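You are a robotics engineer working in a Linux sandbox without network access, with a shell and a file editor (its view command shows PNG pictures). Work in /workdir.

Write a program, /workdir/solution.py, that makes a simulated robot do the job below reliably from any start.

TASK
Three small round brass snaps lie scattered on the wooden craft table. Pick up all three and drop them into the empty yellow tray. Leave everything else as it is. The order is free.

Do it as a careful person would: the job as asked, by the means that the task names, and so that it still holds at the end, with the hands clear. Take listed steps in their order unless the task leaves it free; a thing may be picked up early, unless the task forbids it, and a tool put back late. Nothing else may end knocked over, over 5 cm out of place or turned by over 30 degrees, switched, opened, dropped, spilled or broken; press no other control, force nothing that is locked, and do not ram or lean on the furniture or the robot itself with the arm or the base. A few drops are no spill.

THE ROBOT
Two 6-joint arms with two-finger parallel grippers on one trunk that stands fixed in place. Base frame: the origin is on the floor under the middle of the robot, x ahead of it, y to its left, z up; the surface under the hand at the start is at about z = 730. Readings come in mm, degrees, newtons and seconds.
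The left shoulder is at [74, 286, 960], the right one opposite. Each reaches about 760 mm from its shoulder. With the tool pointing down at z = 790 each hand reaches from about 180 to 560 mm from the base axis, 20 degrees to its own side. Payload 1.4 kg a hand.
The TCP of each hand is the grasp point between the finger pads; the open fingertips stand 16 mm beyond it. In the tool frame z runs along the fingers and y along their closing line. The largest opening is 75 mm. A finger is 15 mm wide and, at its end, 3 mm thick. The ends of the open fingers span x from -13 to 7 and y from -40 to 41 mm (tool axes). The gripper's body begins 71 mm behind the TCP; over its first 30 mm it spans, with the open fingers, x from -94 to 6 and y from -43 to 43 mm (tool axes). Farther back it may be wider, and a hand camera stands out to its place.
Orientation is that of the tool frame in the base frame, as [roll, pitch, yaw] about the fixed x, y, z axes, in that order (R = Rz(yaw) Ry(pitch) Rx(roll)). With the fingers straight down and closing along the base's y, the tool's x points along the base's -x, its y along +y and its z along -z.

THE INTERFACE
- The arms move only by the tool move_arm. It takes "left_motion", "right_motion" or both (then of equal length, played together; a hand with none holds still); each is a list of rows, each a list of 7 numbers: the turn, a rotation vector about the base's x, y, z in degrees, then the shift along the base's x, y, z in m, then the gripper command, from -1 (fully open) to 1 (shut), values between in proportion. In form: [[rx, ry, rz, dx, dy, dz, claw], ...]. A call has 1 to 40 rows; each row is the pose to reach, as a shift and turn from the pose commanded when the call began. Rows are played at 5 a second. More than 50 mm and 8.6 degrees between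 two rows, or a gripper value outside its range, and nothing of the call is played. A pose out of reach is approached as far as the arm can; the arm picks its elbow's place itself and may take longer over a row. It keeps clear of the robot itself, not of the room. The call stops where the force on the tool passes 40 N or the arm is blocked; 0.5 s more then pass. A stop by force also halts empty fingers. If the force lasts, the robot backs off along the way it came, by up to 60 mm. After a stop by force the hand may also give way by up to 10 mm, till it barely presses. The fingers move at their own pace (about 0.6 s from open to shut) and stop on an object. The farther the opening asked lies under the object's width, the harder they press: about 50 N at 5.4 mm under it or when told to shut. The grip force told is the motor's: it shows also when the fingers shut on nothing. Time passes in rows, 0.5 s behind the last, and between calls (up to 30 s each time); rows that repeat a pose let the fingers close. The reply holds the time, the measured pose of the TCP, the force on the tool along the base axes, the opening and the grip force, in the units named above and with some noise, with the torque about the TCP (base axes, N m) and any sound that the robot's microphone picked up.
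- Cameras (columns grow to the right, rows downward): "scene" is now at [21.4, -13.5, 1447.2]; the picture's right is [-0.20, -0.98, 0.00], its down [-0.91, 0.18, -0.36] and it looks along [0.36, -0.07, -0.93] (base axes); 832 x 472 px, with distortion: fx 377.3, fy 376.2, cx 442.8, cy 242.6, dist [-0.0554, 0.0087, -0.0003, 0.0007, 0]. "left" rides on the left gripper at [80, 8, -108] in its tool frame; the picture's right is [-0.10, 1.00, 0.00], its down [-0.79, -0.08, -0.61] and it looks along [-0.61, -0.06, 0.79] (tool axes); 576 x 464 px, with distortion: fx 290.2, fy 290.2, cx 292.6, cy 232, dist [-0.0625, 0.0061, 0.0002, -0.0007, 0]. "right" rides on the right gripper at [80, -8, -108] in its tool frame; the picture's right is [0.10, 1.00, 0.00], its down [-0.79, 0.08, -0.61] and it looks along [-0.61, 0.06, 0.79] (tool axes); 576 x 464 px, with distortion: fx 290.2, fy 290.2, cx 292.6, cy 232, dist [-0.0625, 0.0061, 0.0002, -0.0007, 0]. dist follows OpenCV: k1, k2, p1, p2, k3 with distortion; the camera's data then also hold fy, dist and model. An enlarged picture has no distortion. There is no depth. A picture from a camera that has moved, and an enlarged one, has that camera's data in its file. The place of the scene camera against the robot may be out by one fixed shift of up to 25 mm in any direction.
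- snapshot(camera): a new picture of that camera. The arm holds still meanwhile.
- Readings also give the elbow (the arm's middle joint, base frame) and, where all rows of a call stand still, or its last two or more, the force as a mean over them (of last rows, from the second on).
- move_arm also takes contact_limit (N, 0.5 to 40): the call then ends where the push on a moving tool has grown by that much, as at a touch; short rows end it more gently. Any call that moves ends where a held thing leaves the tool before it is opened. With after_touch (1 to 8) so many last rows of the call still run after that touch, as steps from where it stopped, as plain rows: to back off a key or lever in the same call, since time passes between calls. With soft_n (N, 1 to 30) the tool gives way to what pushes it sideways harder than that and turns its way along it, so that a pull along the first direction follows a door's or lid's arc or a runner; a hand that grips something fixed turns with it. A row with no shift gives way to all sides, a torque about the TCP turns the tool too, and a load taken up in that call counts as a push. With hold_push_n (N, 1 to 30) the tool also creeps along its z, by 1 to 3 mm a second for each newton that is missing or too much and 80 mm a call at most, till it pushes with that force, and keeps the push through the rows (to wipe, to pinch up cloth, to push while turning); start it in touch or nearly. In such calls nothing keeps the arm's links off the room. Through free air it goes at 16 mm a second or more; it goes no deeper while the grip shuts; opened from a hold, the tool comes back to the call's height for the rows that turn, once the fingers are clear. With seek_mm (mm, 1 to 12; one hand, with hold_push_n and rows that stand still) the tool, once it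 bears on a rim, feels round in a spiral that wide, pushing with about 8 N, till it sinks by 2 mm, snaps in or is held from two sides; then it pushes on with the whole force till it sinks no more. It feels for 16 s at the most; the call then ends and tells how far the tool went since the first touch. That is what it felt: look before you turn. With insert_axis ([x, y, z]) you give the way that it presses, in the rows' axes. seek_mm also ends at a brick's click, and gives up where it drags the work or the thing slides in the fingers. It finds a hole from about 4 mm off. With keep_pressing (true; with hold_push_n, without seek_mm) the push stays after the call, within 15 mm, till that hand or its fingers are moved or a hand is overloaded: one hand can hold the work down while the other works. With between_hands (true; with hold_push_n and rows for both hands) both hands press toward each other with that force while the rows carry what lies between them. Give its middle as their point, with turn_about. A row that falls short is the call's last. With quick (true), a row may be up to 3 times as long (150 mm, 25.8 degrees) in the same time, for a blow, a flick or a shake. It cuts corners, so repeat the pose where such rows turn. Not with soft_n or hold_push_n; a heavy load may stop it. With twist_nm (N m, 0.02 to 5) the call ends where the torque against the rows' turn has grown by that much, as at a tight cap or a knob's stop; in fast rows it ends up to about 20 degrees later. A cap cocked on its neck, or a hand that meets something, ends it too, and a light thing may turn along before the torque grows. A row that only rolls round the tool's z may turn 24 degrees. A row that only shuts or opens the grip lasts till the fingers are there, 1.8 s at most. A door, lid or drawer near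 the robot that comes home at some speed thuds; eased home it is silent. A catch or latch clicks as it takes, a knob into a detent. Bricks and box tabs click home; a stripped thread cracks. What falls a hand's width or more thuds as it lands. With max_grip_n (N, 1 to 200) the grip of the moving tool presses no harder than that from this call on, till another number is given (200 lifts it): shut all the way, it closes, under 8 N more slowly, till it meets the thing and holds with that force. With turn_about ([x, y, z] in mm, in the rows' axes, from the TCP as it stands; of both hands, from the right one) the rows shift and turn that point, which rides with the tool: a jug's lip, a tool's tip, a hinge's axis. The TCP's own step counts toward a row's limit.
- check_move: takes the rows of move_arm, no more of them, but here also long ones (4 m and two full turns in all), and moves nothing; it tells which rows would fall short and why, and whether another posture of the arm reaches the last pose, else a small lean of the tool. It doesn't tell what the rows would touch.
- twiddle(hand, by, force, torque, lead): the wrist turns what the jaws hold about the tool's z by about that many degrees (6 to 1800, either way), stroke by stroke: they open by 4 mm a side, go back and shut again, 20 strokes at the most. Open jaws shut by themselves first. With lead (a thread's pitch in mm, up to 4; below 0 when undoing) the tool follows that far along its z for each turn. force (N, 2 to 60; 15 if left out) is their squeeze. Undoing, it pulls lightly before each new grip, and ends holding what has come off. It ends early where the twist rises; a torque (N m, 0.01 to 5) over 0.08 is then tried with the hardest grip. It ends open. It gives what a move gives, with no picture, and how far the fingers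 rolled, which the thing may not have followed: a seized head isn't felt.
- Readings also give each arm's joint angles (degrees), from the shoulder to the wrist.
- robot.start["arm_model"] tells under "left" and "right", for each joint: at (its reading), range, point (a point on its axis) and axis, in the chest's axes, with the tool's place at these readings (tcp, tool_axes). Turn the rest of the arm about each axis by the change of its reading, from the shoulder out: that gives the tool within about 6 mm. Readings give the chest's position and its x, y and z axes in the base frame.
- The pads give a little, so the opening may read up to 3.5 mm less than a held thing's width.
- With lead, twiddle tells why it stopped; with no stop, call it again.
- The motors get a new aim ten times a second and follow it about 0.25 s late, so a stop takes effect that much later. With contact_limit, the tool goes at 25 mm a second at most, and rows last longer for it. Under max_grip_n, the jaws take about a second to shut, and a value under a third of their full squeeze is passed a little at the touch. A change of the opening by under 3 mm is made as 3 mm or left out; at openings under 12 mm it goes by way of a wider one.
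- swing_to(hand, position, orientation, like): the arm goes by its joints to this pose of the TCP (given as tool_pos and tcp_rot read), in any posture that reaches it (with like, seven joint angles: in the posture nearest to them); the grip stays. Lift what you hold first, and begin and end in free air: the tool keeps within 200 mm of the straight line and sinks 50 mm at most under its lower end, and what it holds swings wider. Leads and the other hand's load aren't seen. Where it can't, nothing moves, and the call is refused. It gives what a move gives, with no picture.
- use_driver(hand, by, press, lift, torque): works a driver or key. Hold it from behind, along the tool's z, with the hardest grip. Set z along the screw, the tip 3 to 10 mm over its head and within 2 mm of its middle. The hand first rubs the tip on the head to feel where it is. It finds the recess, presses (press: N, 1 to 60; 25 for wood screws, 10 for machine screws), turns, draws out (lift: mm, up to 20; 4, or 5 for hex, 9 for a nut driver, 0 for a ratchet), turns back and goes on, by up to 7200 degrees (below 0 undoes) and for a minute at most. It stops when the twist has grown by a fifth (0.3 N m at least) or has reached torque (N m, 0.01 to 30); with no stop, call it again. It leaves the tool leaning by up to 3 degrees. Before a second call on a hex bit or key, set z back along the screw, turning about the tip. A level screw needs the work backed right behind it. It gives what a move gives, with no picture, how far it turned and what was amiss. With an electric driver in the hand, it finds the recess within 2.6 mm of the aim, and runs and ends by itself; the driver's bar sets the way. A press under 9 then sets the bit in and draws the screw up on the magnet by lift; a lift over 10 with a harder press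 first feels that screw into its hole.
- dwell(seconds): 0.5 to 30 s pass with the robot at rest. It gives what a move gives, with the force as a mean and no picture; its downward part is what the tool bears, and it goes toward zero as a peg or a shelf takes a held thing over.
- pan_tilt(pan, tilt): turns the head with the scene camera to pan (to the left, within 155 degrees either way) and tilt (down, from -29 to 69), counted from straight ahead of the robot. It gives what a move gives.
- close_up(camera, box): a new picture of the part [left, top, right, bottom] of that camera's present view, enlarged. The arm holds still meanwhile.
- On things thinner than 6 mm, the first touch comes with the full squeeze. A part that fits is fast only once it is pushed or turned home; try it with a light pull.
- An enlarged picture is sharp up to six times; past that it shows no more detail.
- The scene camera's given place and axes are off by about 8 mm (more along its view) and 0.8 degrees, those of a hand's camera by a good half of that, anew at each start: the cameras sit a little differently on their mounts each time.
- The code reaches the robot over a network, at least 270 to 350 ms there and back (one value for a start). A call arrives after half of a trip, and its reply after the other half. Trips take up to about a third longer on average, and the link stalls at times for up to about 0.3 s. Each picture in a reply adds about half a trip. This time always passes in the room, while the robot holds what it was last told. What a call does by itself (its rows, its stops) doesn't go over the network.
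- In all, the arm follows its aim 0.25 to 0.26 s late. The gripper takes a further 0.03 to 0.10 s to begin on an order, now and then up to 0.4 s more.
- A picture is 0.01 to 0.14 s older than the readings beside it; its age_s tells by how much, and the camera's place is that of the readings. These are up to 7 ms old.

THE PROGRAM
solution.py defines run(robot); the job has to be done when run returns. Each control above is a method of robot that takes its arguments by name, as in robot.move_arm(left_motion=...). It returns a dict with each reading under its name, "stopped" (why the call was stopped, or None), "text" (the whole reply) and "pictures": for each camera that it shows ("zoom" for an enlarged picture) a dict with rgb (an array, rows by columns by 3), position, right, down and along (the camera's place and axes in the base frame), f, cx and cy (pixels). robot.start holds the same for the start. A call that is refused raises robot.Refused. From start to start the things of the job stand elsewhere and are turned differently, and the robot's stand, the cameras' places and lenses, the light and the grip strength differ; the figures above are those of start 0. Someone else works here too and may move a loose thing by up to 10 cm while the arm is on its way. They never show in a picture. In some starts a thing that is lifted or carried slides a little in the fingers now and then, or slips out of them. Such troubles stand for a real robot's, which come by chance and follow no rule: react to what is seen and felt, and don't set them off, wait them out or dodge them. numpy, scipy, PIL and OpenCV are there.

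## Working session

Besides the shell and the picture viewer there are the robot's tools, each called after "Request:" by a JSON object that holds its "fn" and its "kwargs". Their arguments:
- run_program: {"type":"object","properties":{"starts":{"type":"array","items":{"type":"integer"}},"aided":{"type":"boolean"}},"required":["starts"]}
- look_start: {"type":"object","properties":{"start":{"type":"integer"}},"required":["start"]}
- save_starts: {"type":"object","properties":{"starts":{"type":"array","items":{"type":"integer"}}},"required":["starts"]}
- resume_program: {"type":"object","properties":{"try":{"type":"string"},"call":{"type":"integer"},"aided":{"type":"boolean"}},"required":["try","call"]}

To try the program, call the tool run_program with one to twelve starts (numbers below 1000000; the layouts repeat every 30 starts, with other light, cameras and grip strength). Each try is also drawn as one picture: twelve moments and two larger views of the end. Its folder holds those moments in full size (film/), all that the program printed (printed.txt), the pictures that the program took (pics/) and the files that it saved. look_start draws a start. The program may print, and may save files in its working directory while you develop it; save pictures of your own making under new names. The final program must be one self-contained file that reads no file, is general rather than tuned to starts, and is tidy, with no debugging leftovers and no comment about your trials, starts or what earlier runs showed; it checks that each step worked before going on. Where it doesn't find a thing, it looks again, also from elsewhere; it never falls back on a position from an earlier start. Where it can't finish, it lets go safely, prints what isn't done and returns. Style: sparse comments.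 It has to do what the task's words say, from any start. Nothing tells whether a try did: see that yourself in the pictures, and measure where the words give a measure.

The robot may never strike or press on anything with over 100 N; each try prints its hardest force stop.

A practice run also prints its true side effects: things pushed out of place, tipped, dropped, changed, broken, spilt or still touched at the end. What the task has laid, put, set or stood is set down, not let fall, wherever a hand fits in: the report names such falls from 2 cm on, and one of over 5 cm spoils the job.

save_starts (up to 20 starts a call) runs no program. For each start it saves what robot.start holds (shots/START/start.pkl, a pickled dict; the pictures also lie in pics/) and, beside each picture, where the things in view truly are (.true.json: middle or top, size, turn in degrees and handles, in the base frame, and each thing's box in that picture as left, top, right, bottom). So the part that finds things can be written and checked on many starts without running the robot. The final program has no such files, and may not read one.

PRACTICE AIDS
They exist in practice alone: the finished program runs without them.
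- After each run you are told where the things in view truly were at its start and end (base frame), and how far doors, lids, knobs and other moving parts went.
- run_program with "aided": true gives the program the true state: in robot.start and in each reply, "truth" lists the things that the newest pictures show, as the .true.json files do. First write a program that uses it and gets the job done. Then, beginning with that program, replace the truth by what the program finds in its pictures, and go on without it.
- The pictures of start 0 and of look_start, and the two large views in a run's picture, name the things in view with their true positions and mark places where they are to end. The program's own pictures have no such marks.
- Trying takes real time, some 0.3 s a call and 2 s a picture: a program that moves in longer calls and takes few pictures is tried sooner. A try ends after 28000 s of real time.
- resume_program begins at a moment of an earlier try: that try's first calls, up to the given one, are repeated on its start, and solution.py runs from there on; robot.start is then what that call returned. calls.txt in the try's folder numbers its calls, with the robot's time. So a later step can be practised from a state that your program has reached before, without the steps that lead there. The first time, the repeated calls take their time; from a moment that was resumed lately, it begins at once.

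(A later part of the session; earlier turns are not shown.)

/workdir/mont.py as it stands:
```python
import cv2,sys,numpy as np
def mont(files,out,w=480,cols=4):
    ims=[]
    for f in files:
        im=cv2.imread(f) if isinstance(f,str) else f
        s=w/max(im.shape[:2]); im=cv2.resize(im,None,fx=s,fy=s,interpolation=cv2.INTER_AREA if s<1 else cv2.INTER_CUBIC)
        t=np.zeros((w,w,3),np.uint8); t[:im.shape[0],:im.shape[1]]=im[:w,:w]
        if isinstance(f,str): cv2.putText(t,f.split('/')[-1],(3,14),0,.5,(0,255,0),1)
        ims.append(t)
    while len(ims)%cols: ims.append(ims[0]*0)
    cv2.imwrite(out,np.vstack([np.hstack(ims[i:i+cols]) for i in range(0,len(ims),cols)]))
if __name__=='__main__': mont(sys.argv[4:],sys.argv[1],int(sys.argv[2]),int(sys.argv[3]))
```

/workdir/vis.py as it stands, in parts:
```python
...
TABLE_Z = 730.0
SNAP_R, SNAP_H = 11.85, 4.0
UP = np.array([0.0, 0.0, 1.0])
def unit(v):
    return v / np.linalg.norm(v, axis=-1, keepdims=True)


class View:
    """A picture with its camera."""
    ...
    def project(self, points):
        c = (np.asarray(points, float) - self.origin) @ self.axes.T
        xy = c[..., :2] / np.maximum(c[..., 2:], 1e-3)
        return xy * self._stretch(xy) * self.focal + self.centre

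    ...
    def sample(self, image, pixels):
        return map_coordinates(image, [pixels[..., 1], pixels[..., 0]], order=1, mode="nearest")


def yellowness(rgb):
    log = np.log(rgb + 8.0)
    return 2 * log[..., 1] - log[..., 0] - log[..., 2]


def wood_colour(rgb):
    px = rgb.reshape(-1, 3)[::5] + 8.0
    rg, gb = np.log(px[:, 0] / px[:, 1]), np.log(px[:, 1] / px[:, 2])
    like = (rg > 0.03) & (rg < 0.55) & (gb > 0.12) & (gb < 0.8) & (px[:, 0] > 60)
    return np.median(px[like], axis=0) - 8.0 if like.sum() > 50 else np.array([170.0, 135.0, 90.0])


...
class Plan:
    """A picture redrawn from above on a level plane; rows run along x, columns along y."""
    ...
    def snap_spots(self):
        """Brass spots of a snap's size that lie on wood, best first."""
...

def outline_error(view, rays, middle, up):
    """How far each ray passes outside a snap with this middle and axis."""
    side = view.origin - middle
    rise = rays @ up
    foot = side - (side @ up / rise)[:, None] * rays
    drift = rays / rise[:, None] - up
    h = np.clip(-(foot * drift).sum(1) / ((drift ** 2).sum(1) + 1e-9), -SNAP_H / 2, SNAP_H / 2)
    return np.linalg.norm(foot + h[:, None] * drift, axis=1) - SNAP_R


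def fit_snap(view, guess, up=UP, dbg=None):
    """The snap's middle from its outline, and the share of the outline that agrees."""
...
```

View /tmp/a.png

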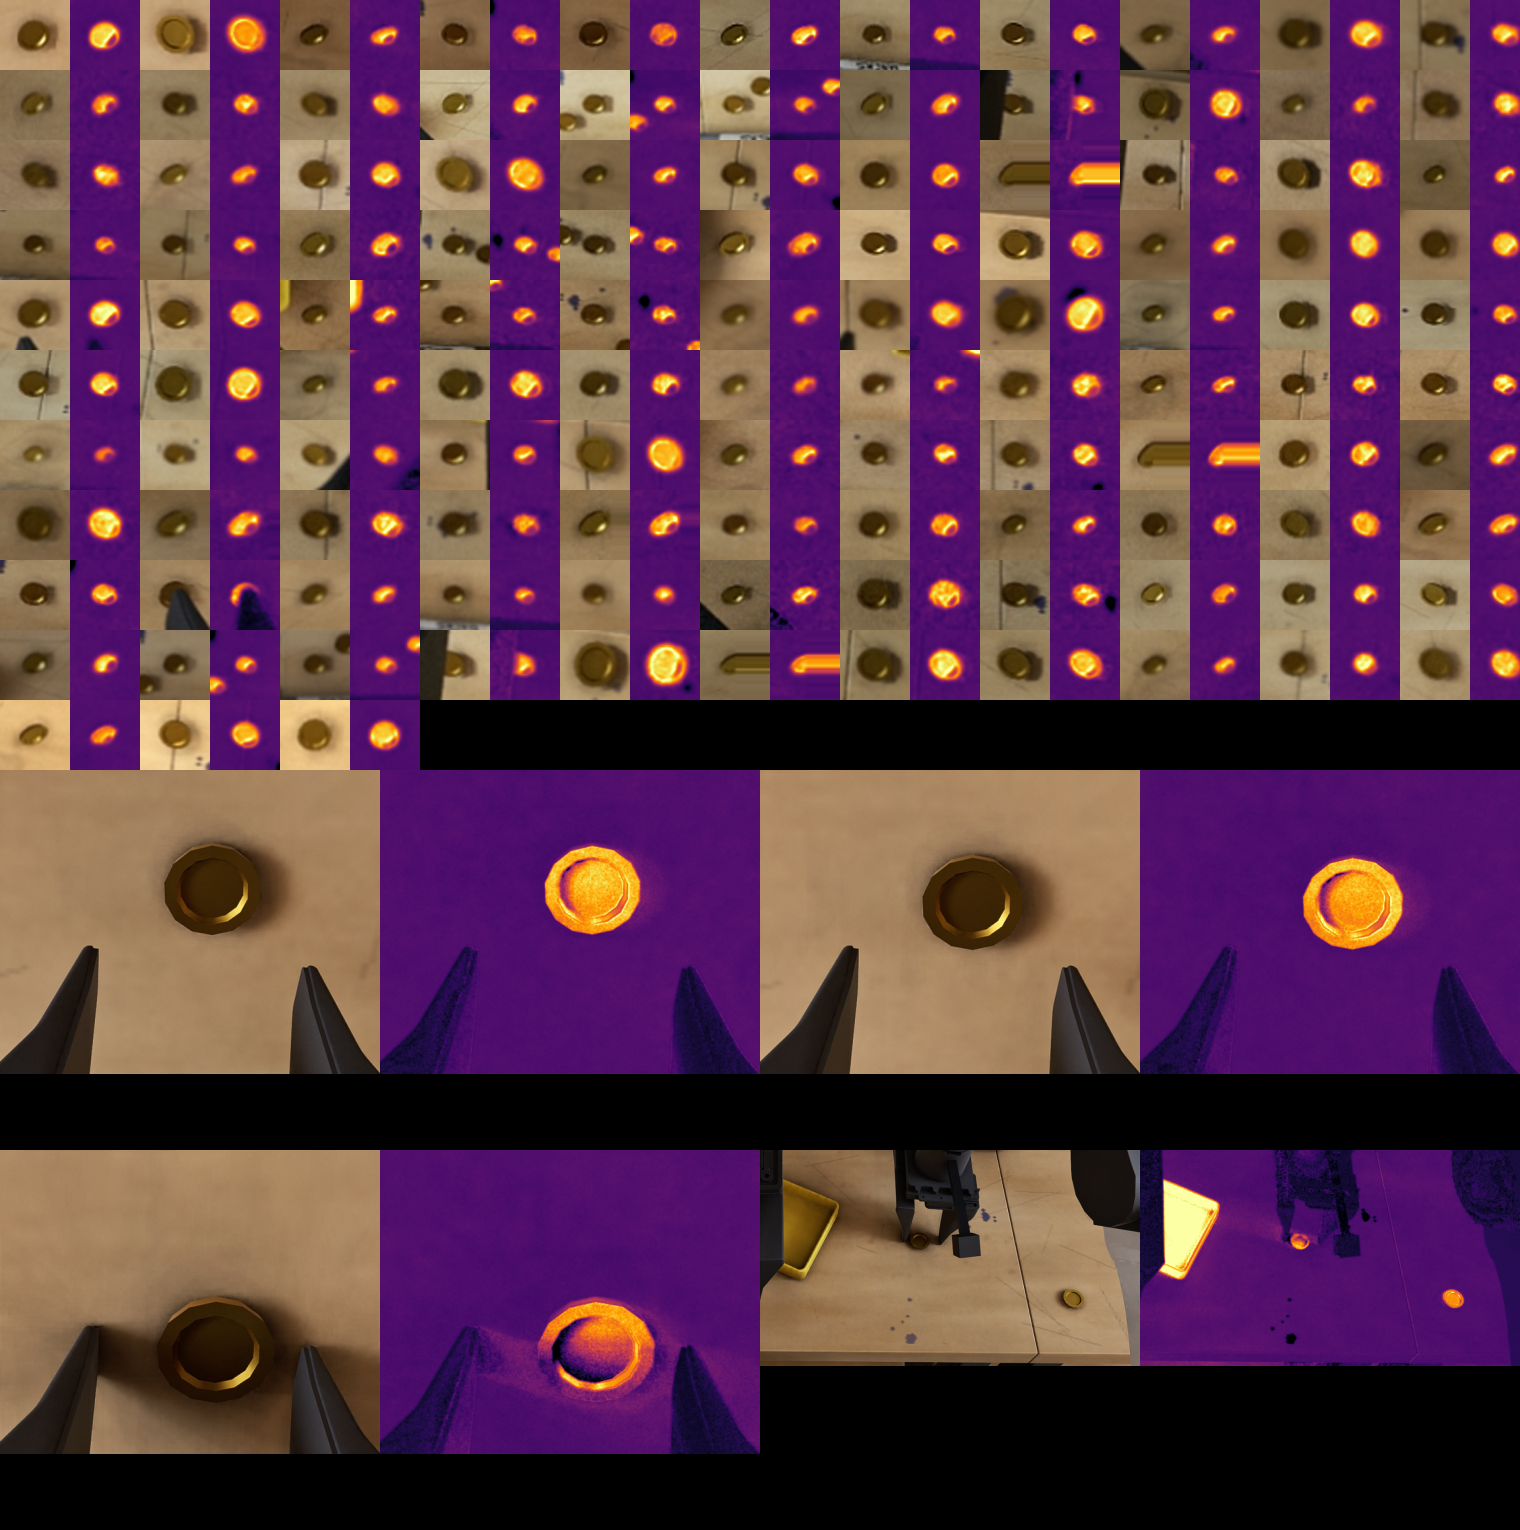

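```bash
cd /workdir; cat > t2.py <<'E'
import pickle,time,vis
from vis import *
from mont import mont
np.set_printoptions(precision=2,suppress=True,linewidth=200)
L=pickle.load(open('runs/003_start0/log.pkl','rb'));ims=[];D=[]
for n,k,r in L:
    if n=='close_up' and k['camera']=='right' and len(D)<8:
        v=View(r['pictures']['zoom'])
        P=Plan(v,(380,-260),(520,-130),732);sp=P.snap_spots()
        d={};m,q=fit_snap(v,np.r_[sp[0][0],732],dbg=d);D.append((v,d,m))
        im=cv2.resize(cv2.getRectSubPix(v.rgb[...,::-1].astype(np.uint8),(200,200),tuple(v.project(m))),None,fx=3,fy=3,interpolation=cv2.INTER_CUBIC)
        im=(255*(im/255)**.6).astype(np.uint8)
        for e,x in zip(d['edge'],d['res']): cv2.circle(im,tuple(((e-v.project(m))*3+299.5).round().astype(int)),1,(0,255,0) if abs(x)<.5 else (0,0,255),-1)
        ims.append(im)
mont(ims[-2:],'/tmp/a.png',600,2)
for H in(4,3,2.5,2,1.5):
    vis.SNAP_H=H
    def res(p): return np.concatenate([outline_error(v,d['rays'],p[:3]+p[5]*(v.origin-p[:3])+np.cross(np.r_[p[3:5],0],v.origin-p[:3]),unit(np.r_[0,0,1]+np.cross(np.r_[p[3:5],0],UP))) for v,d,m in D[:7]])
    f=least_squares(res,np.r_[D[0][2],0,0,0],loss='cauchy',f_scale=.25);print(H,f.cost,f.x[:3],np.degrees(f.x[3:5]),f.x[5]*100)
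    print('   ',[np.degrees(least_squares(lambda p:outline_error(v,d['rays'],p[:3],unit(np.r_[p[3:],1])),np.r_[m,0,0],loss='cauchy',f_scale=.25).x[3:]) for v,d,m in D[3:7]])
E
python3 t2.py
```

```text
4 10.774648880977825 [ 443.08 -188.01  725.9 ] [0.09 1.97] -3.390660363465899
    [array([6.79, 0.91]), array([6.16, 1.08]), array([6.39, 1.17]), array([6.51, 0.8 ])]
3 7.664054324232734 [ 444.29 -187.78  724.88] [0.12 1.74] -1.4312828178492978
    [array([4.35, 0.6 ]), array([3.84, 0.77]), array([4.08, 0.78]), array([4.18, 0.44])]
2.5 6.629766501999729 [ 444.95 -187.66  724.33] [0.14 1.63] -0.4587910917745906
    [array([3.15, 0.46]), array([2.7, 0.6]), array([2.94, 0.58]), array([3.03, 0.27])]
2 6.053101603683702 [ 445.66 -187.54  723.74] [0.16 1.5 ] 0.5164192504192089
    [array([1.97, 0.33]), array([1.57, 0.42]), array([1.81, 0.38]), array([1.9, 0.1])]
1.5 5.970866187086744 [ 446.46 -187.4   723.11] [0.17 1.37] 1.5099981905486526
    [array([0.84, 0.19]), array([-71.41, -12.42]), array([-87.15, -15.05]), array([ 0.8 , -0.08])]
```

View /tmp/a.png

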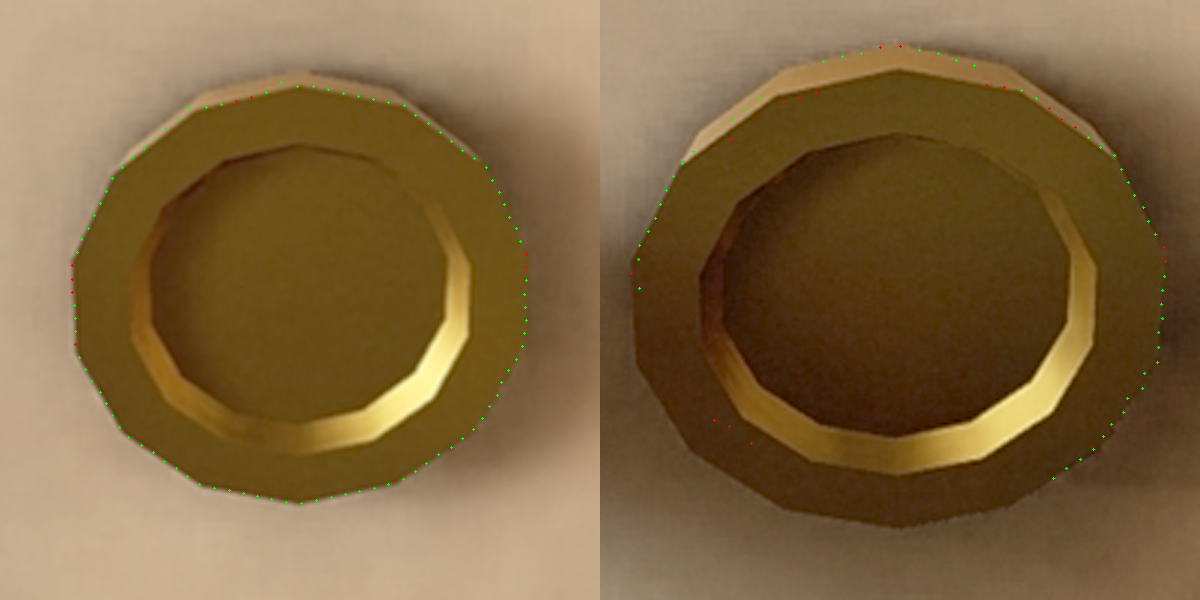

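```bash
cd /workdir; python3 - <<'E'
s=open('vis.py').read()
s=s[:s.index('def outline_error')].replace('SNAP_R, SNAP_H = 11.85, 4.0','SNAP_R, SNAP_H = 11.8, 4.0')
s+='''def rim_error(origin, rays, top):
    """How far each ray passes outside the rim of a level snap whose top face has this middle."""
    hit = origin + rays * ((top[2] - origin[..., 2]) / rays[:, 2])[:, None]
    return np.linalg.norm((hit - top)[:, :2], axis=1) - SNAP_R


def fit_snap(view, guess, dbg=None):
    """The middle of a snap's top face, the rays to its rim, and the share of the rim that agrees."""
    soft = cv2.GaussianBlur(view.rgb, (0, 0), 1.0)
    wood = wood_colour(view.rgb)
    tint = soft / wood @ [-0.5, 1.0, -0.5]
    yellow = np.clip(yellowness(soft) - yellowness(wood), 0, 0.5)
    angle = np.linspace(0, 2 * np.pi, 96, endpoint=False)
    spokes = np.c_[np.cos(angle), np.sin(angle), 0 * angle]
    top = np.array(guess, float)
    # The snap's wall shows on the side toward the camera, so that side counts only once the fit is close.
    clean = spokes[:, :2] @ unit((view.origin - top)[:2]) < 0.7
    for span in (5.0, 2.5, 0.7):
        radii = SNAP_R + np.arange(-span - 2, span + 2, 0.1)
        uv = view.project(top + radii[:, None] * spokes[:, None])
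        total = np.cumsum(view.sample(yellow, uv), axis=1)
        inside = (total[:, 20:-20] - total[:, 10:-30]) / 10
        outside = (total[:, 39:-1] - total[:, 20:-20]) / 19
        step = inside - 1.5 * outside
        use = clean & (step.max(1) > 0.08)
        near = abs(np.arange(len(radii)) - (step.argmax(1) + 20)[:, None]) <= 4
        slope = -gaussian_filter1d(view.sample(tint, uv), 1.5, axis=1, order=1)
        if span < 1:
            wall = gaussian_filter1d(view.sample(soft[..., 0], uv), 1.5, axis=1, order=1)
            slope[~clean], near[~clean] = abs(wall[~clean]), abs(radii - SNAP_R) < span
            use |= ~clean & (inside.max(1) > 0.15)
        if use.sum() < 24:
            return top, None, 0.0
        edge = uv[np.arange(len(uv)), np.where(near, slope, -np.inf).argmax(1)][use]
        rays = view.rays(edge)
        fit = least_squares(lambda t: rim_error(view.origin, rays, t), top, loss="cauchy", f_scale=0.25)
        top = fit.x
    if dbg is not None:
        dbg.update(edge=edge, res=fit.fun)
    return top, rays, (abs(fit.fun) < 0.5).sum() / len(angle)


TIP_X, TIP_Z, TIP_OUT = 6.0, 16.0, 1.3


def camera_shift(view, tcp, rot, opening, dbg=None):
    """How far the hand's camera sits from its told place (tool axes), from where it sees the fingertips."""
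    soft = cv2.GaussianBlur(view.rgb, (0, 0), 1.0)
    dark = (soft / wood_colour(view.rgb))[..., 0] < 0.62
    dark &= yellowness(soft) < yellowness(wood_colour(view.rgb)) + 0.25
    dark = cv2.morphologyEx(dark.astype(np.uint8), cv2.MORPH_OPEN, np.ones((5, 5), np.uint8))
    labels = cv2.connectedComponents(dark)[1]
    origin = (view.origin - tcp) @ rot
    tips = []
    for side in (-1, 1):
        shank = [[0, side * (opening / 2 + out), -14] for out in range(-2, 16)]
        under = map_coordinates(labels, view.project(tcp + shank @ rot.T).T[::-1], order=0, mode="nearest")
        if not under.any():
            return None
        rays = view.rays(np.argwhere(labels == np.bincount(under[under > 0]).argmax())[:, ::-1]) @ rot
        flat = origin + rays * ((TIP_Z - origin[2]) / rays[:, 2:])
        end = flat[flat[:, 0] > flat[:, 0].max() - 2.0]
        if not 1.5 < np.ptp(end[:, 1]) < 5.5:
            return None
        tips.append([end[:, 0].max(), end[:, 1].mean(), TIP_Z])
    tips = np.array(tips)
    scale = (opening + 2 * TIP_OUT) / (tips[1, 1] - tips[0, 1])
    shift = [TIP_X, 0, TIP_Z] - scale * (tips.mean(0) - origin) - origin
    if dbg is not None:
        dbg.update(tips=tips)
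    return shift if abs(tips[0, 0] - tips[1, 0]) < 1.5 and np.linalg.norm(shift) < 20 else None
'''
open('vis.py','w').write(s)
E
cat > t1.py <<'E'
import pickle,time
from vis import *
np.set_printoptions(precision=2,suppress=True,linewidth=200)
L=pickle.load(open('runs/003_start0/log.pkl','rb'));ims=[]
for n,k,r in L:
    if 'right_tool_pos' in r: last=r
    if n=='close_up' and k['camera']=='right':
        v=View(r['pictures']['zoom']);t=time.time()
        P=Plan(v,(380,-260),(520,-130),732);sp=P.snap_spots()
        if not sp: print('none');continue
        d={};m,rays,q=fit_snap(v,np.r_[sp[0][0],732],dbg=d)
        if rays is None: continue
        f=least_squares(lambda p:rim_error(v.origin,Rotation.from_rotvec(np.r_[p[3:],0]).apply(rays),p[:3]),np.r_[m,0,0],loss='cauchy',f_scale=.25)
        tcp=np.array(last['right_tool_pos']);R=Rotation.from_euler('xyz',last['right_tcp_rot'],degrees=True).as_matrix()
        sh=camera_shift(v,tcp,R,last['right_opening'],d)
        print(tcp,last['right_opening'],m,round(q,2),np.degrees(f.x[3:]),sh,d.get('tips',np.zeros((2,3)))[:,:2].ravel(),(v.origin-tcp)@R,None if sh is None else (m-tcp)@R+sh)
E
python3 t1.py
```

```text
[ 441.  -194.3  833.3] 74.9 [ 449.29 -188.47  731.09] 0.98 [-0.31  1.85] [ 2.78 -0.82 -0.41] [  3.79 -37.83   3.16  39.42] [  80.12   -7.97 -107.31] [ -5.03   3.87 101.9 ]
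[ 442.2 -194.3  833.4] 38.0 [ 449.15 -188.5   731.23] 0.99 [-0.22  1.73] [ 2.16 -0.79  0.59] [  3.57 -19.57   3.37  21.23] [  80.25   -7.94 -107.36] [ -3.94   4.24 102.86]
[ 442.7 -194.2  831.9] 0.0 [ 448.97 -188.6   731.22] 0.99 [-0.41  1.9 ] None [3.44 0.87 3.44 0.87] [  80.02   -7.95 -107.18] None
[ 443.9 -193.8  831.7] 41.6 [ 449.25 -188.42  731.26] 1.0 [-1.    1.75] [ 1.99 -0.86  0.22] [  3.98 -21.26   3.77  23.02] [  80.46   -7.85 -107.42] [ -2.35   3.6  100.76]
[ 445.7 -193.   805.8] 41.6 [ 448.21 -188.62  731.58] 1.0 [0.25 2.64] [ 2.05 -0.47  0.13] [  4.07 -21.65   3.67  22.6 ] [  80.27   -8.17 -107.36] [ 1.18  2.98 74.44]
[ 445.2 -193.   784.8] 41.6 [ 447.24 -188.32  731.45] 1.0 [0.16 2.38] [ 2.15 -0.75  0.16] [  3.96 -21.37   3.55  22.89] [  80.24   -8.06 -107.35] [ 1.09  3.35 53.59]
[ 446.1 -192.8  776. ] 41.6 [ 446.74 -188.5   731.29] 1.0 [0.1  2.34] [ 1.81 -0.66  0.  ] [  4.4  -21.44   3.99  22.76] [  80.56   -8.16 -107.2 ] [ 2.06  3.16 44.76]
[ 446.4 -192.5  744.8] 41.6 [ 453.3  -186.97  716.86] 0.57 [-2.15 -5.65] None [0. 0. 0. 0.] [  80.16   -8.26 -107.29] None
[ 446.1 -194.7  744.4] 22.6 [ 451.48 -193.28  718.62] 0.58 [-0.09 -4.34] None [0. 0. 0. 0.] [  80.41   -8.01 -107.15] None
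[ 441.4 -195.5  794.4] 22.6 [ 471.76 -188.7   711.72] 0.22 [ -4.64 -17.02] None [ 7.77 -2.99  7.77 -2.99] [  80.22   -7.83 -107.46] None/workdir/vis.py:168: RuntimeWarning: divide by zero encountered in scalar divide
  scale = (opening + 2 * TIP_OUT) / (tips[1, 1] - tips[0, 1])
```

```bash
cd /workdir; cat > src.py <<'E'
"""Pick the three brass snaps off the table and put them into the yellow tray."""
from collections import namedtuple

import cv2
import numpy as np
from scipy.ndimage import gaussian_filter1d, map_coordinates
from scipy.optimize import least_squares
from scipy.spatial.transform import Rotation

# Lengths are in mm and angles in degrees.
SNAP_COUNT = 3
TABLE_Z = 730.0
SNAP_R, SNAP_H = 11.8, 4.0
TRAY_SIZE, TRAY_H, TRAY_FLOOR = np.array([140.0, 110.0]), 25.0, 4.0
SLOTS = np.array([[-25.0, -10.0], [25.0, -10.0], [0.0, 14.0]])
TABLE_AREA = (200, -600), (740, 560)

TIP_X, TIP_Z, TIP_OUT = 6.0, 16.0, 1.35
FULL_OPENING, PICK_OPENING, RELEASE_OPENING = 75.0, 38.0, 34.0
HOVER, CARRY, PRESS = 80.0, 44.0, 8.0
TILTS = (0, 10, 15, 20, 25, 30, 35, 40)
UP = np.array([0.0, 0.0, 1.0])

Tray = namedtuple("Tray", "xy angle")
Survey = namedtuple("Survey", "snaps tray inside plan")
Grasp = namedtuple("Grasp", "hand xy heading tilt")


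class Setback(Exception):
    """A step did not work out; the table has to be looked at anew."""


def unit(v):
    return v / np.linalg.norm(v)


def planar_turn(angle):
    c, s = np.cos(np.radians(angle)), np.sin(np.radians(angle))
    return np.array([[c, -s], [s, c]])


def tool_rotation(heading, tilt):
    """Fingers down, leaning toward the heading by the tilt, with a level closing line."""
    return Rotation.from_euler("ZY", [heading, -tilt], degrees=True).as_matrix() @ np.diag([-1.0, 1.0, -1.0])


def pinch_point(tilt):
    """The point at table level (tool axes) over which the fingertips cover most of a snap's wall."""
    ahead = np.interp(tilt, [0, 10, 20, 40], [6.0, 4.5, 3.0, 1.0])
    t = np.radians(tilt)
    return np.array([TIP_X - ahead * np.cos(t), 0.0, TIP_Z + ahead * np.sin(t)])


# ---------------------------------------------------------------- seeing

class View:
    """A picture with its camera."""

    def __init__(self, pic):
        self.rgb = np.asarray(pic["rgb"], np.float32)
        self.origin = np.array(pic["position"], float)
        self.axes = np.array([pic["right"], pic["down"], pic["along"]], float)
        self.focal = np.array([pic["f"], pic.get("fy", pic["f"])], float)
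        self.centre = np.array([pic["cx"], pic["cy"]], float)
        self.radial = np.array(pic.get("dist", [0, 0]), float)[:2]
        self.size = np.array(self.rgb.shape[1::-1])

    def _stretch(self, xy):
        r2 = np.minimum((xy ** 2).sum(-1, keepdims=True), 3.0)
        return 1 + self.radial[0] * r2 + self.radial[1] * r2 ** 2

    def project(self, points):
        c = (np.asarray(points, float) - self.origin) @ self.axes.T
        xy = c[..., :2] / np.maximum(c[..., 2:], 1e-3)
        return xy * self._stretch(xy) * self.focal + self.centre

    def rays(self, pixels):
        seen = xy = (np.asarray(pixels, float) - self.centre) / self.focal
        for _ in range(6):
            xy = seen / self._stretch(xy)
        return xy @ self.axes[:2] + self.axes[2]

    def box(self, points, margin):
        uv = self.project(points).reshape(-1, 2)
        low = np.clip(uv.min(0) - margin, 0, self.size - 40)
        high = np.clip(uv.max(0) + margin, low + 39, self.size)
        return [int(v) for v in (*low, *high)]

    def turn_about(self, point, turn):
        self.origin = point + turn @ (self.origin - point)
        self.axes = self.axes @ turn.T


def sample(image, pixels, order=1):
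    return map_coordinates(image, [pixels[..., 1], pixels[..., 0]], order=order, mode="nearest")


def yellowness(rgb):
    """High on brass and yellow, and the same on lit and on shaded wood."""
    log = np.log(rgb + 8.0)
    return 2 * log[..., 1] - log[..., 0] - log[..., 2]


def wood_colour(rgb):
    px = rgb.reshape(-1, 3)[::5] + 8.0
    rg, gb = np.log(px[:, 0] / px[:, 1]), np.log(px[:, 1] / px[:, 2])
    like = (rg > 0.03) & (rg < 0.55) & (gb > 0.12) & (gb - rg < 0.45) & (px[:, 0] > 60)
    return np.median(px[like], axis=0) - 8.0 if like.sum() > 50 else np.array([170.0, 135.0, 90.0])


def disc(radius):
    n = int(np.ceil(radius))
    return (np.hypot(*np.mgrid[-n:n + 1, -n:n + 1]) <= radius).astype(np.uint8)


def ring(inner, outer):
    whole, hole = disc(outer), disc(inner)
    return whole - np.pad(hole, (len(whole) - len(hole)) // 2)


def local_mean(image, kernel):
    weights = (kernel / kernel.sum()).astype(np.float32)
    return cv2.filter2D(image.astype(np.float32), -1, weights, borderType=cv2.BORDER_CONSTANT)


class Plan:
    """A picture redrawn from above on a level plane; rows run along x and columns along y."""

    def __init__(self, view, low, high, z, cell=1.0):
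        self.low, self.cell = np.array(low, float), cell
        x, y = np.meshgrid(np.arange(low[0], high[0], cell), np.arange(low[1], high[1], cell), indexing="ij")
        self.xy = np.dstack([x, y])
        uv = view.project(np.dstack([x, y, np.full(x.shape, z)])).astype(np.float32)
        self.seen = ((uv >= 0) & (uv <= view.size - 1)).all(-1)
        self.rgb = cv2.remap(cv2.GaussianBlur(view.rgb, (0, 0), 0.7), uv, None, cv2.INTER_LINEAR)
        wood = wood_colour(self.rgb)
        self.yellow = np.where(self.seen, yellowness(self.rgb) - yellowness(wood), 0)
        shade = np.log((self.rgb + 8.0) / (wood + 8.0))
        warmth = shade[..., 0] - shade[..., 2]
        self.wood = self.seen & (abs(self.yellow) < 0.16) & (warmth > -0.25) & (warmth < 0.6) & (shade[..., 0] > -1.3)
        self.golden = (self.yellow > 0.16) & (self.rgb[..., 0] > 0.9 * self.rgb[..., 1])

    def at(self, image, xy):
        return sample(image.astype(np.float32), (xy - self.low)[..., ::-1] / self.cell)

    def peaks(self, score, least):
        """The score's peaks, best first and at least most of a snap's width apart."""
        found = []
        cells = np.argwhere((score > least) & (score == cv2.dilate(score, disc(8 / self.cell))))
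        for i, j in sorted(cells, key=lambda ij: -score[ij[0], ij[1]]):
            if all(np.linalg.norm(self.xy[i, j] - xy) > 17 for xy in found):
                found.append(self.xy[i, j])
        return found

    def snap_spots(self, least=0.3):
        """Brass spots of a snap's size that lie on wood."""
        core, around = disc(10 / self.cell), ring(16 / self.cell, 22 / self.cell)
        strength = np.clip(self.yellow / 0.5, 0, 1) * self.golden
        score = local_mean(strength, core) - local_mean(strength, around)
        return self.peaks(score * (local_mean(self.wood, around) > 0.4), least)


def plan_around(view, xy, half, z, cell=1.0):
    return Plan(view, xy[:2] - half, xy[:2] + half, z, cell)


def rim_error(origin, rays, top):
    """How far each ray passes outside the rim of a level snap whose top face has this middle."""
    hit = origin + rays * ((top[2] - origin[2]) / rays[:, 2:])
    return np.linalg.norm((hit - top)[:, :2], axis=1) - SNAP_R


def fit_snap(view, guess):
    """The middle of a snap's top face, the rays to its rim, and the share of the rim that agrees."""
    soft = cv2.GaussianBlur(view.rgb, (0, 0), 1.0)
    wood = wood_colour(view.rgb)
    tint = soft / wood @ [-0.5, 1.0, -0.5]
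    yellow = np.clip(yellowness(soft) - yellowness(wood), 0, 0.5)
    angle = np.linspace(0, 2 * np.pi, 96, endpoint=False)
    spokes = np.c_[np.cos(angle), np.sin(angle), 0 * angle]
    top = np.array(guess, float)
    # The snap's wall shows on the side toward the camera, so that side counts only once the fit is close.
    clean = spokes[:, :2] @ unit((view.origin - top)[:2]) < 0.7
    for span in (5.0, 2.5, 0.7):
        radii = SNAP_R + np.arange(-span - 2, span + 2, 0.1)
        uv = view.project(top + radii[:, None] * spokes[:, None])
        total = np.cumsum(sample(yellow, uv), axis=1)
        inside = (total[:, 20:-20] - total[:, 10:-30]) / 10
        outside = (total[:, 39:-1] - total[:, 20:-20]) / 19
        step = inside - 1.5 * outside
        use = clean & (step.max(1) > 0.08)
        near = abs(np.arange(len(radii)) - (step.argmax(1) + 20)[:, None]) <= 4
        slope = -gaussian_filter1d(sample(tint, uv), 1.5, axis=1, order=1)
        if span < 1:
            wall = gaussian_filter1d(sample(soft[..., 0], uv), 1.5, axis=1, order=1)
            slope[~clean], near[~clean] = abs(wall[~clean]), abs(radii - SNAP_R) < span
            use |= ~clean & (inside.max(1) > 0.15)
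        if use.sum() < 24:
            return top, None, 0.0
        rays = view.rays(uv[np.arange(len(uv)), np.where(near, slope, -np.inf).argmax(1)][use])
        fit = least_squares(lambda t: rim_error(view.origin, rays, t), top, loss="cauchy", f_scale=0.25)
        top = fit.x
    return top, rays, (abs(fit.fun) < 0.5).sum() / len(angle)


def camera_shift(view, tcp, rot, opening):
    """How far a hand's camera sits from its told place (tool axes), from where it sees the fingertips."""
    soft, wood = cv2.GaussianBlur(view.rgb, (0, 0), 1.0), wood_colour(view.rgb)
    dark = (soft[..., 0] < 0.62 * wood[0]) & (yellowness(soft) < yellowness(wood) + 0.25)
    labels = cv2.connectedComponents(cv2.morphologyEx(dark.astype(np.uint8), cv2.MORPH_OPEN, disc(2)))[1]
    origin = (view.origin - tcp) @ rot
    tips = []
    for side in (-1, 1):
        shank = np.array([[0, side * (opening / 2 + out), -14] for out in range(-2, 16)])
        under = sample(labels, view.project(tcp + shank @ rot.T), order=0)
        if not under.any():
            return None
        rays = view.rays(np.argwhere(labels == np.bincount(under[under > 0]).argmax())[:, ::-1]) @ rot
        flat = origin + rays * ((TIP_Z - origin[2]) / rays[:, 2:])
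        end = flat[flat[:, 0] > flat[:, 0].max() - 2.0]
        if not 1.5 < np.ptp(end[:, 1]) < 5.5:
            return None
        tips.append([end[:, 0].max(), end[:, 1].mean(), TIP_Z])
    gap = np.diff(tips, axis=0)[0]
    if abs(gap[0]) > 1.5 or gap[1] < opening / 2:
        return None
    shift = [TIP_X, 0, TIP_Z] - (opening + 2 * TIP_OUT) / gap[1] * (np.mean(tips, axis=0) - origin) - origin
    return shift if np.linalg.norm(shift) < 22 else None


def tray_offset(tray, xy):
    """How far a point lies outside the tray's rim; negative inside."""
    return (abs((xy - tray.xy) @ planar_turn(tray.angle)) - TRAY_SIZE / 2).max(-1)


def find_tray(view, low, high, table_z):
    """The yellow rectangle of the tray's size, of which a part may be hidden."""
    plan = Plan(view, low, high, table_z + TRAY_H - 5, cell=2.5)
    yellow = plan.golden & (plan.yellow > 0.3)
    evidence = yellow.astype(np.float32) - plan.wood
    grid = np.dstack(np.mgrid[-42:43, -42:43]) * plan.cell
    best, tray = -np.inf, None
    for angle in range(0, 180, 5):
        offset = tray_offset(Tray(np.zeros(2), angle), grid)
        kernel = 2.0 * (offset < 0) - (offset < 12)
        score = cv2.filter2D(evidence, -1, kernel.astype(np.float32), borderType=cv2.BORDER_CONSTANT)
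        if score.max() > best:
            best, tray = score.max(), Tray(plan.xy.reshape(-1, 2)[score.argmax()], angle)
    within = tray_offset(tray, plan.xy) < 0
    if yellow[within].sum() * plan.cell ** 2 < 0.35 * TRAY_SIZE.prod() or plan.wood[within].mean() > 0.2:
        return None
    return tray


def snaps_in_tray(view, tray):
    return []


# ---------------------------------------------------------------- moving

class Chain:
    """An arm's kinematics, to tell which poses it reaches with ease."""

    def __init__(self, model, chest):
        real = [i for i, axis in enumerate(model["axis"]) if np.any(axis)]
        self.home, self.limits = np.array(model["at"])[real], np.array(model["range"])[real]
        self.points, self.axes = np.array(model["point"])[real] + chest, np.array(model["axis"])[real]
        self.tcp, self.rot = np.array(model["tcp"]) + chest, np.array(model["tool_axes"]).T
        self.limits = self.limits + [7, -7]
        self.limits[2, 0] += 22

    def forward(self, joints):
        rot, shift, points, axes = np.eye(3), np.zeros(3), [], []
        turns = Rotation.from_rotvec(self.axes * (joints - self.home)[:, None], degrees=True).as_matrix()
        for point, axis, turn in zip(self.points, self.axes, turns):
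            points.append(rot @ point + shift)
            axes.append(rot @ axis)
            shift, rot = shift + rot @ (point - turn @ point), rot @ turn
        return rot @ self.tcp + shift, rot @ self.rot, np.array(points), np.array(axes)

    def reaches(self, tcp, rot):
        joints = self.home
        for _ in range(25):
            at, facing, points, axes = self.forward(joints)
            error = np.r_[tcp - at, 200 * Rotation.from_matrix(rot @ facing.T).as_rotvec()]
            if np.linalg.norm(error) < 1:
                return True
            jacobian = np.r_[np.cross(axes, at - points).T, 200 * axes.T]
            step = np.degrees(jacobian.T @ np.linalg.solve(jacobian @ jacobian.T + 25 * np.eye(6), error))
            joints = np.clip(joints + step * min(1, 25 / abs(step).max()), *self.limits.T)
        return False


class Hand:
    """One arm with its gripper and camera. `readings` is shared and holds the newest reply."""

    def __init__(self, robot, side, readings):
        self.robot, self.side, self.readings = robot, side, readings
        self.chain = Chain(robot.start["arm_model"][side], np.array(robot.start["chest position"]))
        self.aim_pos, self.aim_rot, self.aim_opening = self.pos, self.rot, self.opening
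        self.mount = View(robot.start["pictures"][side])
        self.mount.origin = (self.mount.origin - self.pos) @ self.rot
        self.mount.axes = self.mount.axes @ self.rot
        self.camera_shifts = []
        self.slant = np.eye(3)
        self.scene_offset = np.zeros(2)
        self.table_z = TABLE_Z
        self.parked = False

    @property
    def pos(self):
        return np.array(self.readings[self.side + "_tool_pos"], float)

    @property
    def rot(self):
        return Rotation.from_euler("xyz", self.readings[self.side + "_tcp_rot"], degrees=True).as_matrix()

    @property
    def opening(self):
        return self.readings[self.side + "_opening"]

    def holds_snap(self):
        return 15 < self.opening < 2 * SNAP_R + 3 and self.readings[self.side + "_finger_force"] > 8

    def point(self, local):
        """Where a point of the tool is, with the slant that the readings miss."""
        return self.pos + self.slant @ self.rot @ local

    def bearing(self, xy):
        d = xy - self.chain.points[0, :2]
        return np.degrees(np.arctan2(d[1], d[0]))

    def reaches(self, xy, heading, tilt):
        rot = tool_rotation(heading, tilt)
        tcp = np.r_[xy + 12 * unit(xy - self.chain.points[0, :2]), TABLE_Z] - rot @ pinch_point(tilt)
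        return self.chain.reaches(tcp, rot) and self.chain.reaches(tcp + HOVER * UP, rot)

    def tray_tilt(self, xy, wanted):
        """The tilt nearest to the wanted one with which the hand gets to this place, or None."""
        order = sorted(TILTS, key=lambda tilt: abs(tilt - wanted))
        return next((tilt for tilt in order if self.reaches(xy, self.bearing(xy), tilt)), None)

    def command(self, pos, rot, opening=None, step=35.0, rest=2):
        """Send the aim along a straight line."""
        if opening is not None:
            self.aim_opening = opening
        claw = float(np.clip(1 - 2 * self.aim_opening / FULL_OPENING, -1, 1))
        turn = Rotation.from_matrix(rot @ self.aim_rot.T).as_rotvec(degrees=True)
        shift = pos - self.aim_pos
        count = int(np.clip(np.ceil(max(np.linalg.norm(shift) / step, np.linalg.norm(turn) / 6)), 1, 40 - rest))
        shares = np.minimum(np.arange(1, count + rest + 1) / count, 1)
        rows = [[*(turn * s).tolist(), *(shift * s / 1000).tolist(), claw] for s in shares]
        self.parked = False
        self.readings.update(self.robot.move_arm(**{self.side + "_motion": rows}))
        self.aim_pos, self.aim_rot = pos, rot
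        if self.readings["stopped"]:
            self.aim_pos, self.aim_rot = self.pos, self.rot
            raise Setback(f"the {self.side} arm was stopped: {self.readings['stopped']}")

    def nudge(self, shift, rot=None, **options):
        """Move on from where the hand has got to, which makes up for its trailing."""
        turn = np.eye(3) if rot is None else self.slant.T @ rot @ self.rot.T
        self.command(self.aim_pos + shift, turn @ self.aim_rot, **options)

    def bring(self, local, target, rot, **options):
        self.nudge(target - rot @ local - self.pos, rot, **options)

    def grip(self, opening):
        self.command(self.aim_pos, self.aim_rot, opening, rest=4)

    def rise(self, height, **options):
        """Go straight up till the fingertips are this far above the table."""
        for _ in range(3):
            missing = self.table_z + height - self.point(pinch_point(0))[2]
            if missing < 4:
                return
            slack = max(self.pos[2] - self.aim_pos[2] + 4, 0)
            self.nudge((missing + slack) * UP, step=15, **options)

    def park(self):
        if not self.parked:
            self.rise(HOVER - 10)
            xy = np.array([320.0, 490.0 if self.side == "left" else -490.0])
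            self.command(np.r_[xy, 935.0], tool_rotation(self.bearing(xy), 0), PICK_OPENING, step=45, rest=1)
            self.parked = True

    def look(self, close_on=None):
        """The hand's picture, or a close-up of a point and the fingertips, with the camera's place corrected."""
        if close_on is None:
            view = View(self.robot.snapshot(camera=self.side)["pictures"][self.side])
        else:
            spot = (close_on - self.pos) @ self.slant @ self.rot
            points = [spot + d for d in ([18, 0, 0], [0, 18, 0], [0, -18, 0])] + [[-6, 26, 5], [-6, -26, 5]]
            view = View(self.robot.close_up(camera=self.side, box=self.mount.box(points, 20))["pictures"]["zoom"])
            shift = camera_shift(view, self.pos, self.rot, self.opening)
            if shift is not None:
                self.camera_shifts.append(shift)
        if self.camera_shifts:
            view.origin = view.origin + self.rot @ np.median(self.camera_shifts, axis=0)
        view.turn_about(self.pos, self.slant)
        return view


# ---------------------------------------------------------------- choosing a grasp

def finger_outline():
    """Points on both fingers at the picking width (tool axes)."""
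    return np.array([[x, side * (PICK_OPENING / 2 + out), TIP_Z - back]
                     for back in (0, 3, 8, 15, 22, 30, 40, 50)
                     for x in np.linspace(TIP_X, -6.5 - 0.93 * back, 5)
                     for out in (0, 3 + 0.3 * back) for side in (-1, 1)])


def room_map(plan, snaps):
    """The distance to the nearest thing that stands on the wood, snaps and small stains aside."""
    other = plan.seen & ~plan.wood
    for xy in snaps:
        other &= np.linalg.norm(plan.xy - xy, axis=-1) > SNAP_R + 7
    other = cv2.morphologyEx(other.astype(np.uint8), cv2.MORPH_OPEN, disc(3 / plan.cell))
    _, labels, stats, _ = cv2.connectedComponentsWithStats(other)
    large = (stats[:, cv2.CC_STAT_AREA] * plan.cell ** 2 > 700)[labels] & (other > 0)
    distance = [cv2.distanceTransform(mask.astype(np.uint8), cv2.DIST_L2, 5) for mask in (~large, large)]
    return (distance[0] - distance[1]) * plan.cell


def choose_grasp(hands, survey, failures):
    """The snap, hand and pose that leave the fingers most room and strain the arm least."""
    room, outline, options = room_map(survey.plan, survey.snaps), finger_outline(), []
    for hand in hands:
        if hand.tray_tilt(survey.tray.xy + hand.scene_offset, 40) is None:
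            continue
        for xy in survey.snaps:
            others = [other for other in survey.snaps if other is not xy]
            failed = [g for g in failures if np.linalg.norm(g.xy - xy) < 15]
            for twist in range(-100, 101, 10):
                for tilt in TILTS:
                    heading = hand.bearing(xy) + twist
                    points = (outline - pinch_point(tilt)) @ tool_rotation(heading, tilt).T + np.r_[xy, 0]
                    low, lowest = points[points[:, 2] < 35, :2], points[points[:, 2] < SNAP_H + 1, :2]
                    gaps = [survey.plan.at(room, low).min() - 4]
                    gaps += [np.linalg.norm(lowest - other, axis=1).min() - SNAP_R for other in others]
                    cost = sum(0.15 * max(10 - gap, 0) ** 2 for gap in gaps) + 0.1 * tilt + 0.04 * abs(twist)
                    cost += 0.01 * np.linalg.norm(xy - hand.chain.points[0, :2])
                    cost += sum(3 + 3 * (g.hand is hand and abs(g.heading - heading) < 15) for g in failed)
                    options.append((cost, Grasp(hand, xy, heading, tilt)))
    for _, grasp in sorted(options, key=lambda option: option[0]):
        xy = grasp.xy + grasp.hand.scene_offset
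        if np.linalg.norm(xy - grasp.hand.chain.points[0, :2]) < 520 + 4 * grasp.tilt \
                and grasp.hand.reaches(xy, grasp.heading, grasp.tilt):
            return grasp
    return None


# ---------------------------------------------------------------- picking

def identify(hand, grasp, snaps):
    """The chosen snap in the hand's picture, told from close neighbours by their pattern."""
    expected = grasp.xy + hand.scene_offset
    spots = plan_around(hand.look(), expected, 130, hand.table_z + SNAP_H).snap_spots()
    neighbours = [xy - grasp.xy for xy in snaps if 1 < np.linalg.norm(xy - grasp.xy) < 70]

    def mismatch(spot):
        pattern = sum(min(25, *(np.linalg.norm(spot + d - other) for other in spots)) for d in neighbours)
        return 0.4 * np.linalg.norm(spot - expected) + pattern

    near = [spot for spot in spots if np.linalg.norm(spot - expected) < 60]
    if not near:
        raise Setback("the snap is not where it was seen")
    return np.r_[min(near, key=mismatch), hand.table_z + SNAP_H]


def level_sights(sights, top):
    """The snap's place and the hand's slant that fit all sights of the rim on the way down."""
    def errors(p):
        slant = Rotation.from_rotvec([p[3], p[4], 0], degrees=True).as_matrix()
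        rims = [rim_error(tcp + slant @ arm, rays @ slant.T, p[:3]) for tcp, arm, rays in sights]
        return np.concatenate(rims + [0.05 * p[3:]])

    p = least_squares(errors, np.r_[top, 0, 0], loss="soft_l1", f_scale=0.25).x
    return p[:3], Rotation.from_rotvec([*np.clip(p[3:], -9, 9), 0], degrees=True).as_matrix()


def approach(hand, grasp, snaps):
    """Come down in stages, measuring the snap against the fingertips; gives its foot."""
    rot, pinch = tool_rotation(grasp.heading, grasp.tilt), pinch_point(grasp.tilt)
    start = np.r_[grasp.xy + hand.scene_offset, hand.table_z + HOVER + 5]
    hand.command(start - rot @ pinch, hand.slant.T @ rot, PICK_OPENING)
    top, sights = identify(hand, grasp, snaps), []
    for height in (HOVER - 12, 45, 24):
        hand.bring(pinch, top + (height - SNAP_H) * UP, rot, step=12)
        view = hand.look(close_on=top)
        plan = plan_around(view, top, 60, top[2], cell=0.75)
        spots = [spot for spot in plan.snap_spots(0.2) if np.linalg.norm(spot - top[:2]) < 16]
        if not spots:
            raise Setback("the snap has gone from under the hand")
        seen, rays, agreement = fit_snap(view, np.r_[spots[0], top[2]])
        if agreement < 0.6 or abs(seen[2] - SNAP_H - TABLE_Z) > 35:
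            if sights and np.linalg.norm(spots[0] - top[:2]) < 3:
                continue
            raise Setback("the thing under the hand does not look like a snap")
        if sights and np.linalg.norm(seen - top) > 9:
            raise Setback("the snap has moved")
        sights.append((hand.pos, (view.origin - hand.pos) @ hand.slant, rays @ hand.slant))
        top, hand.slant = level_sights(sights, seen)
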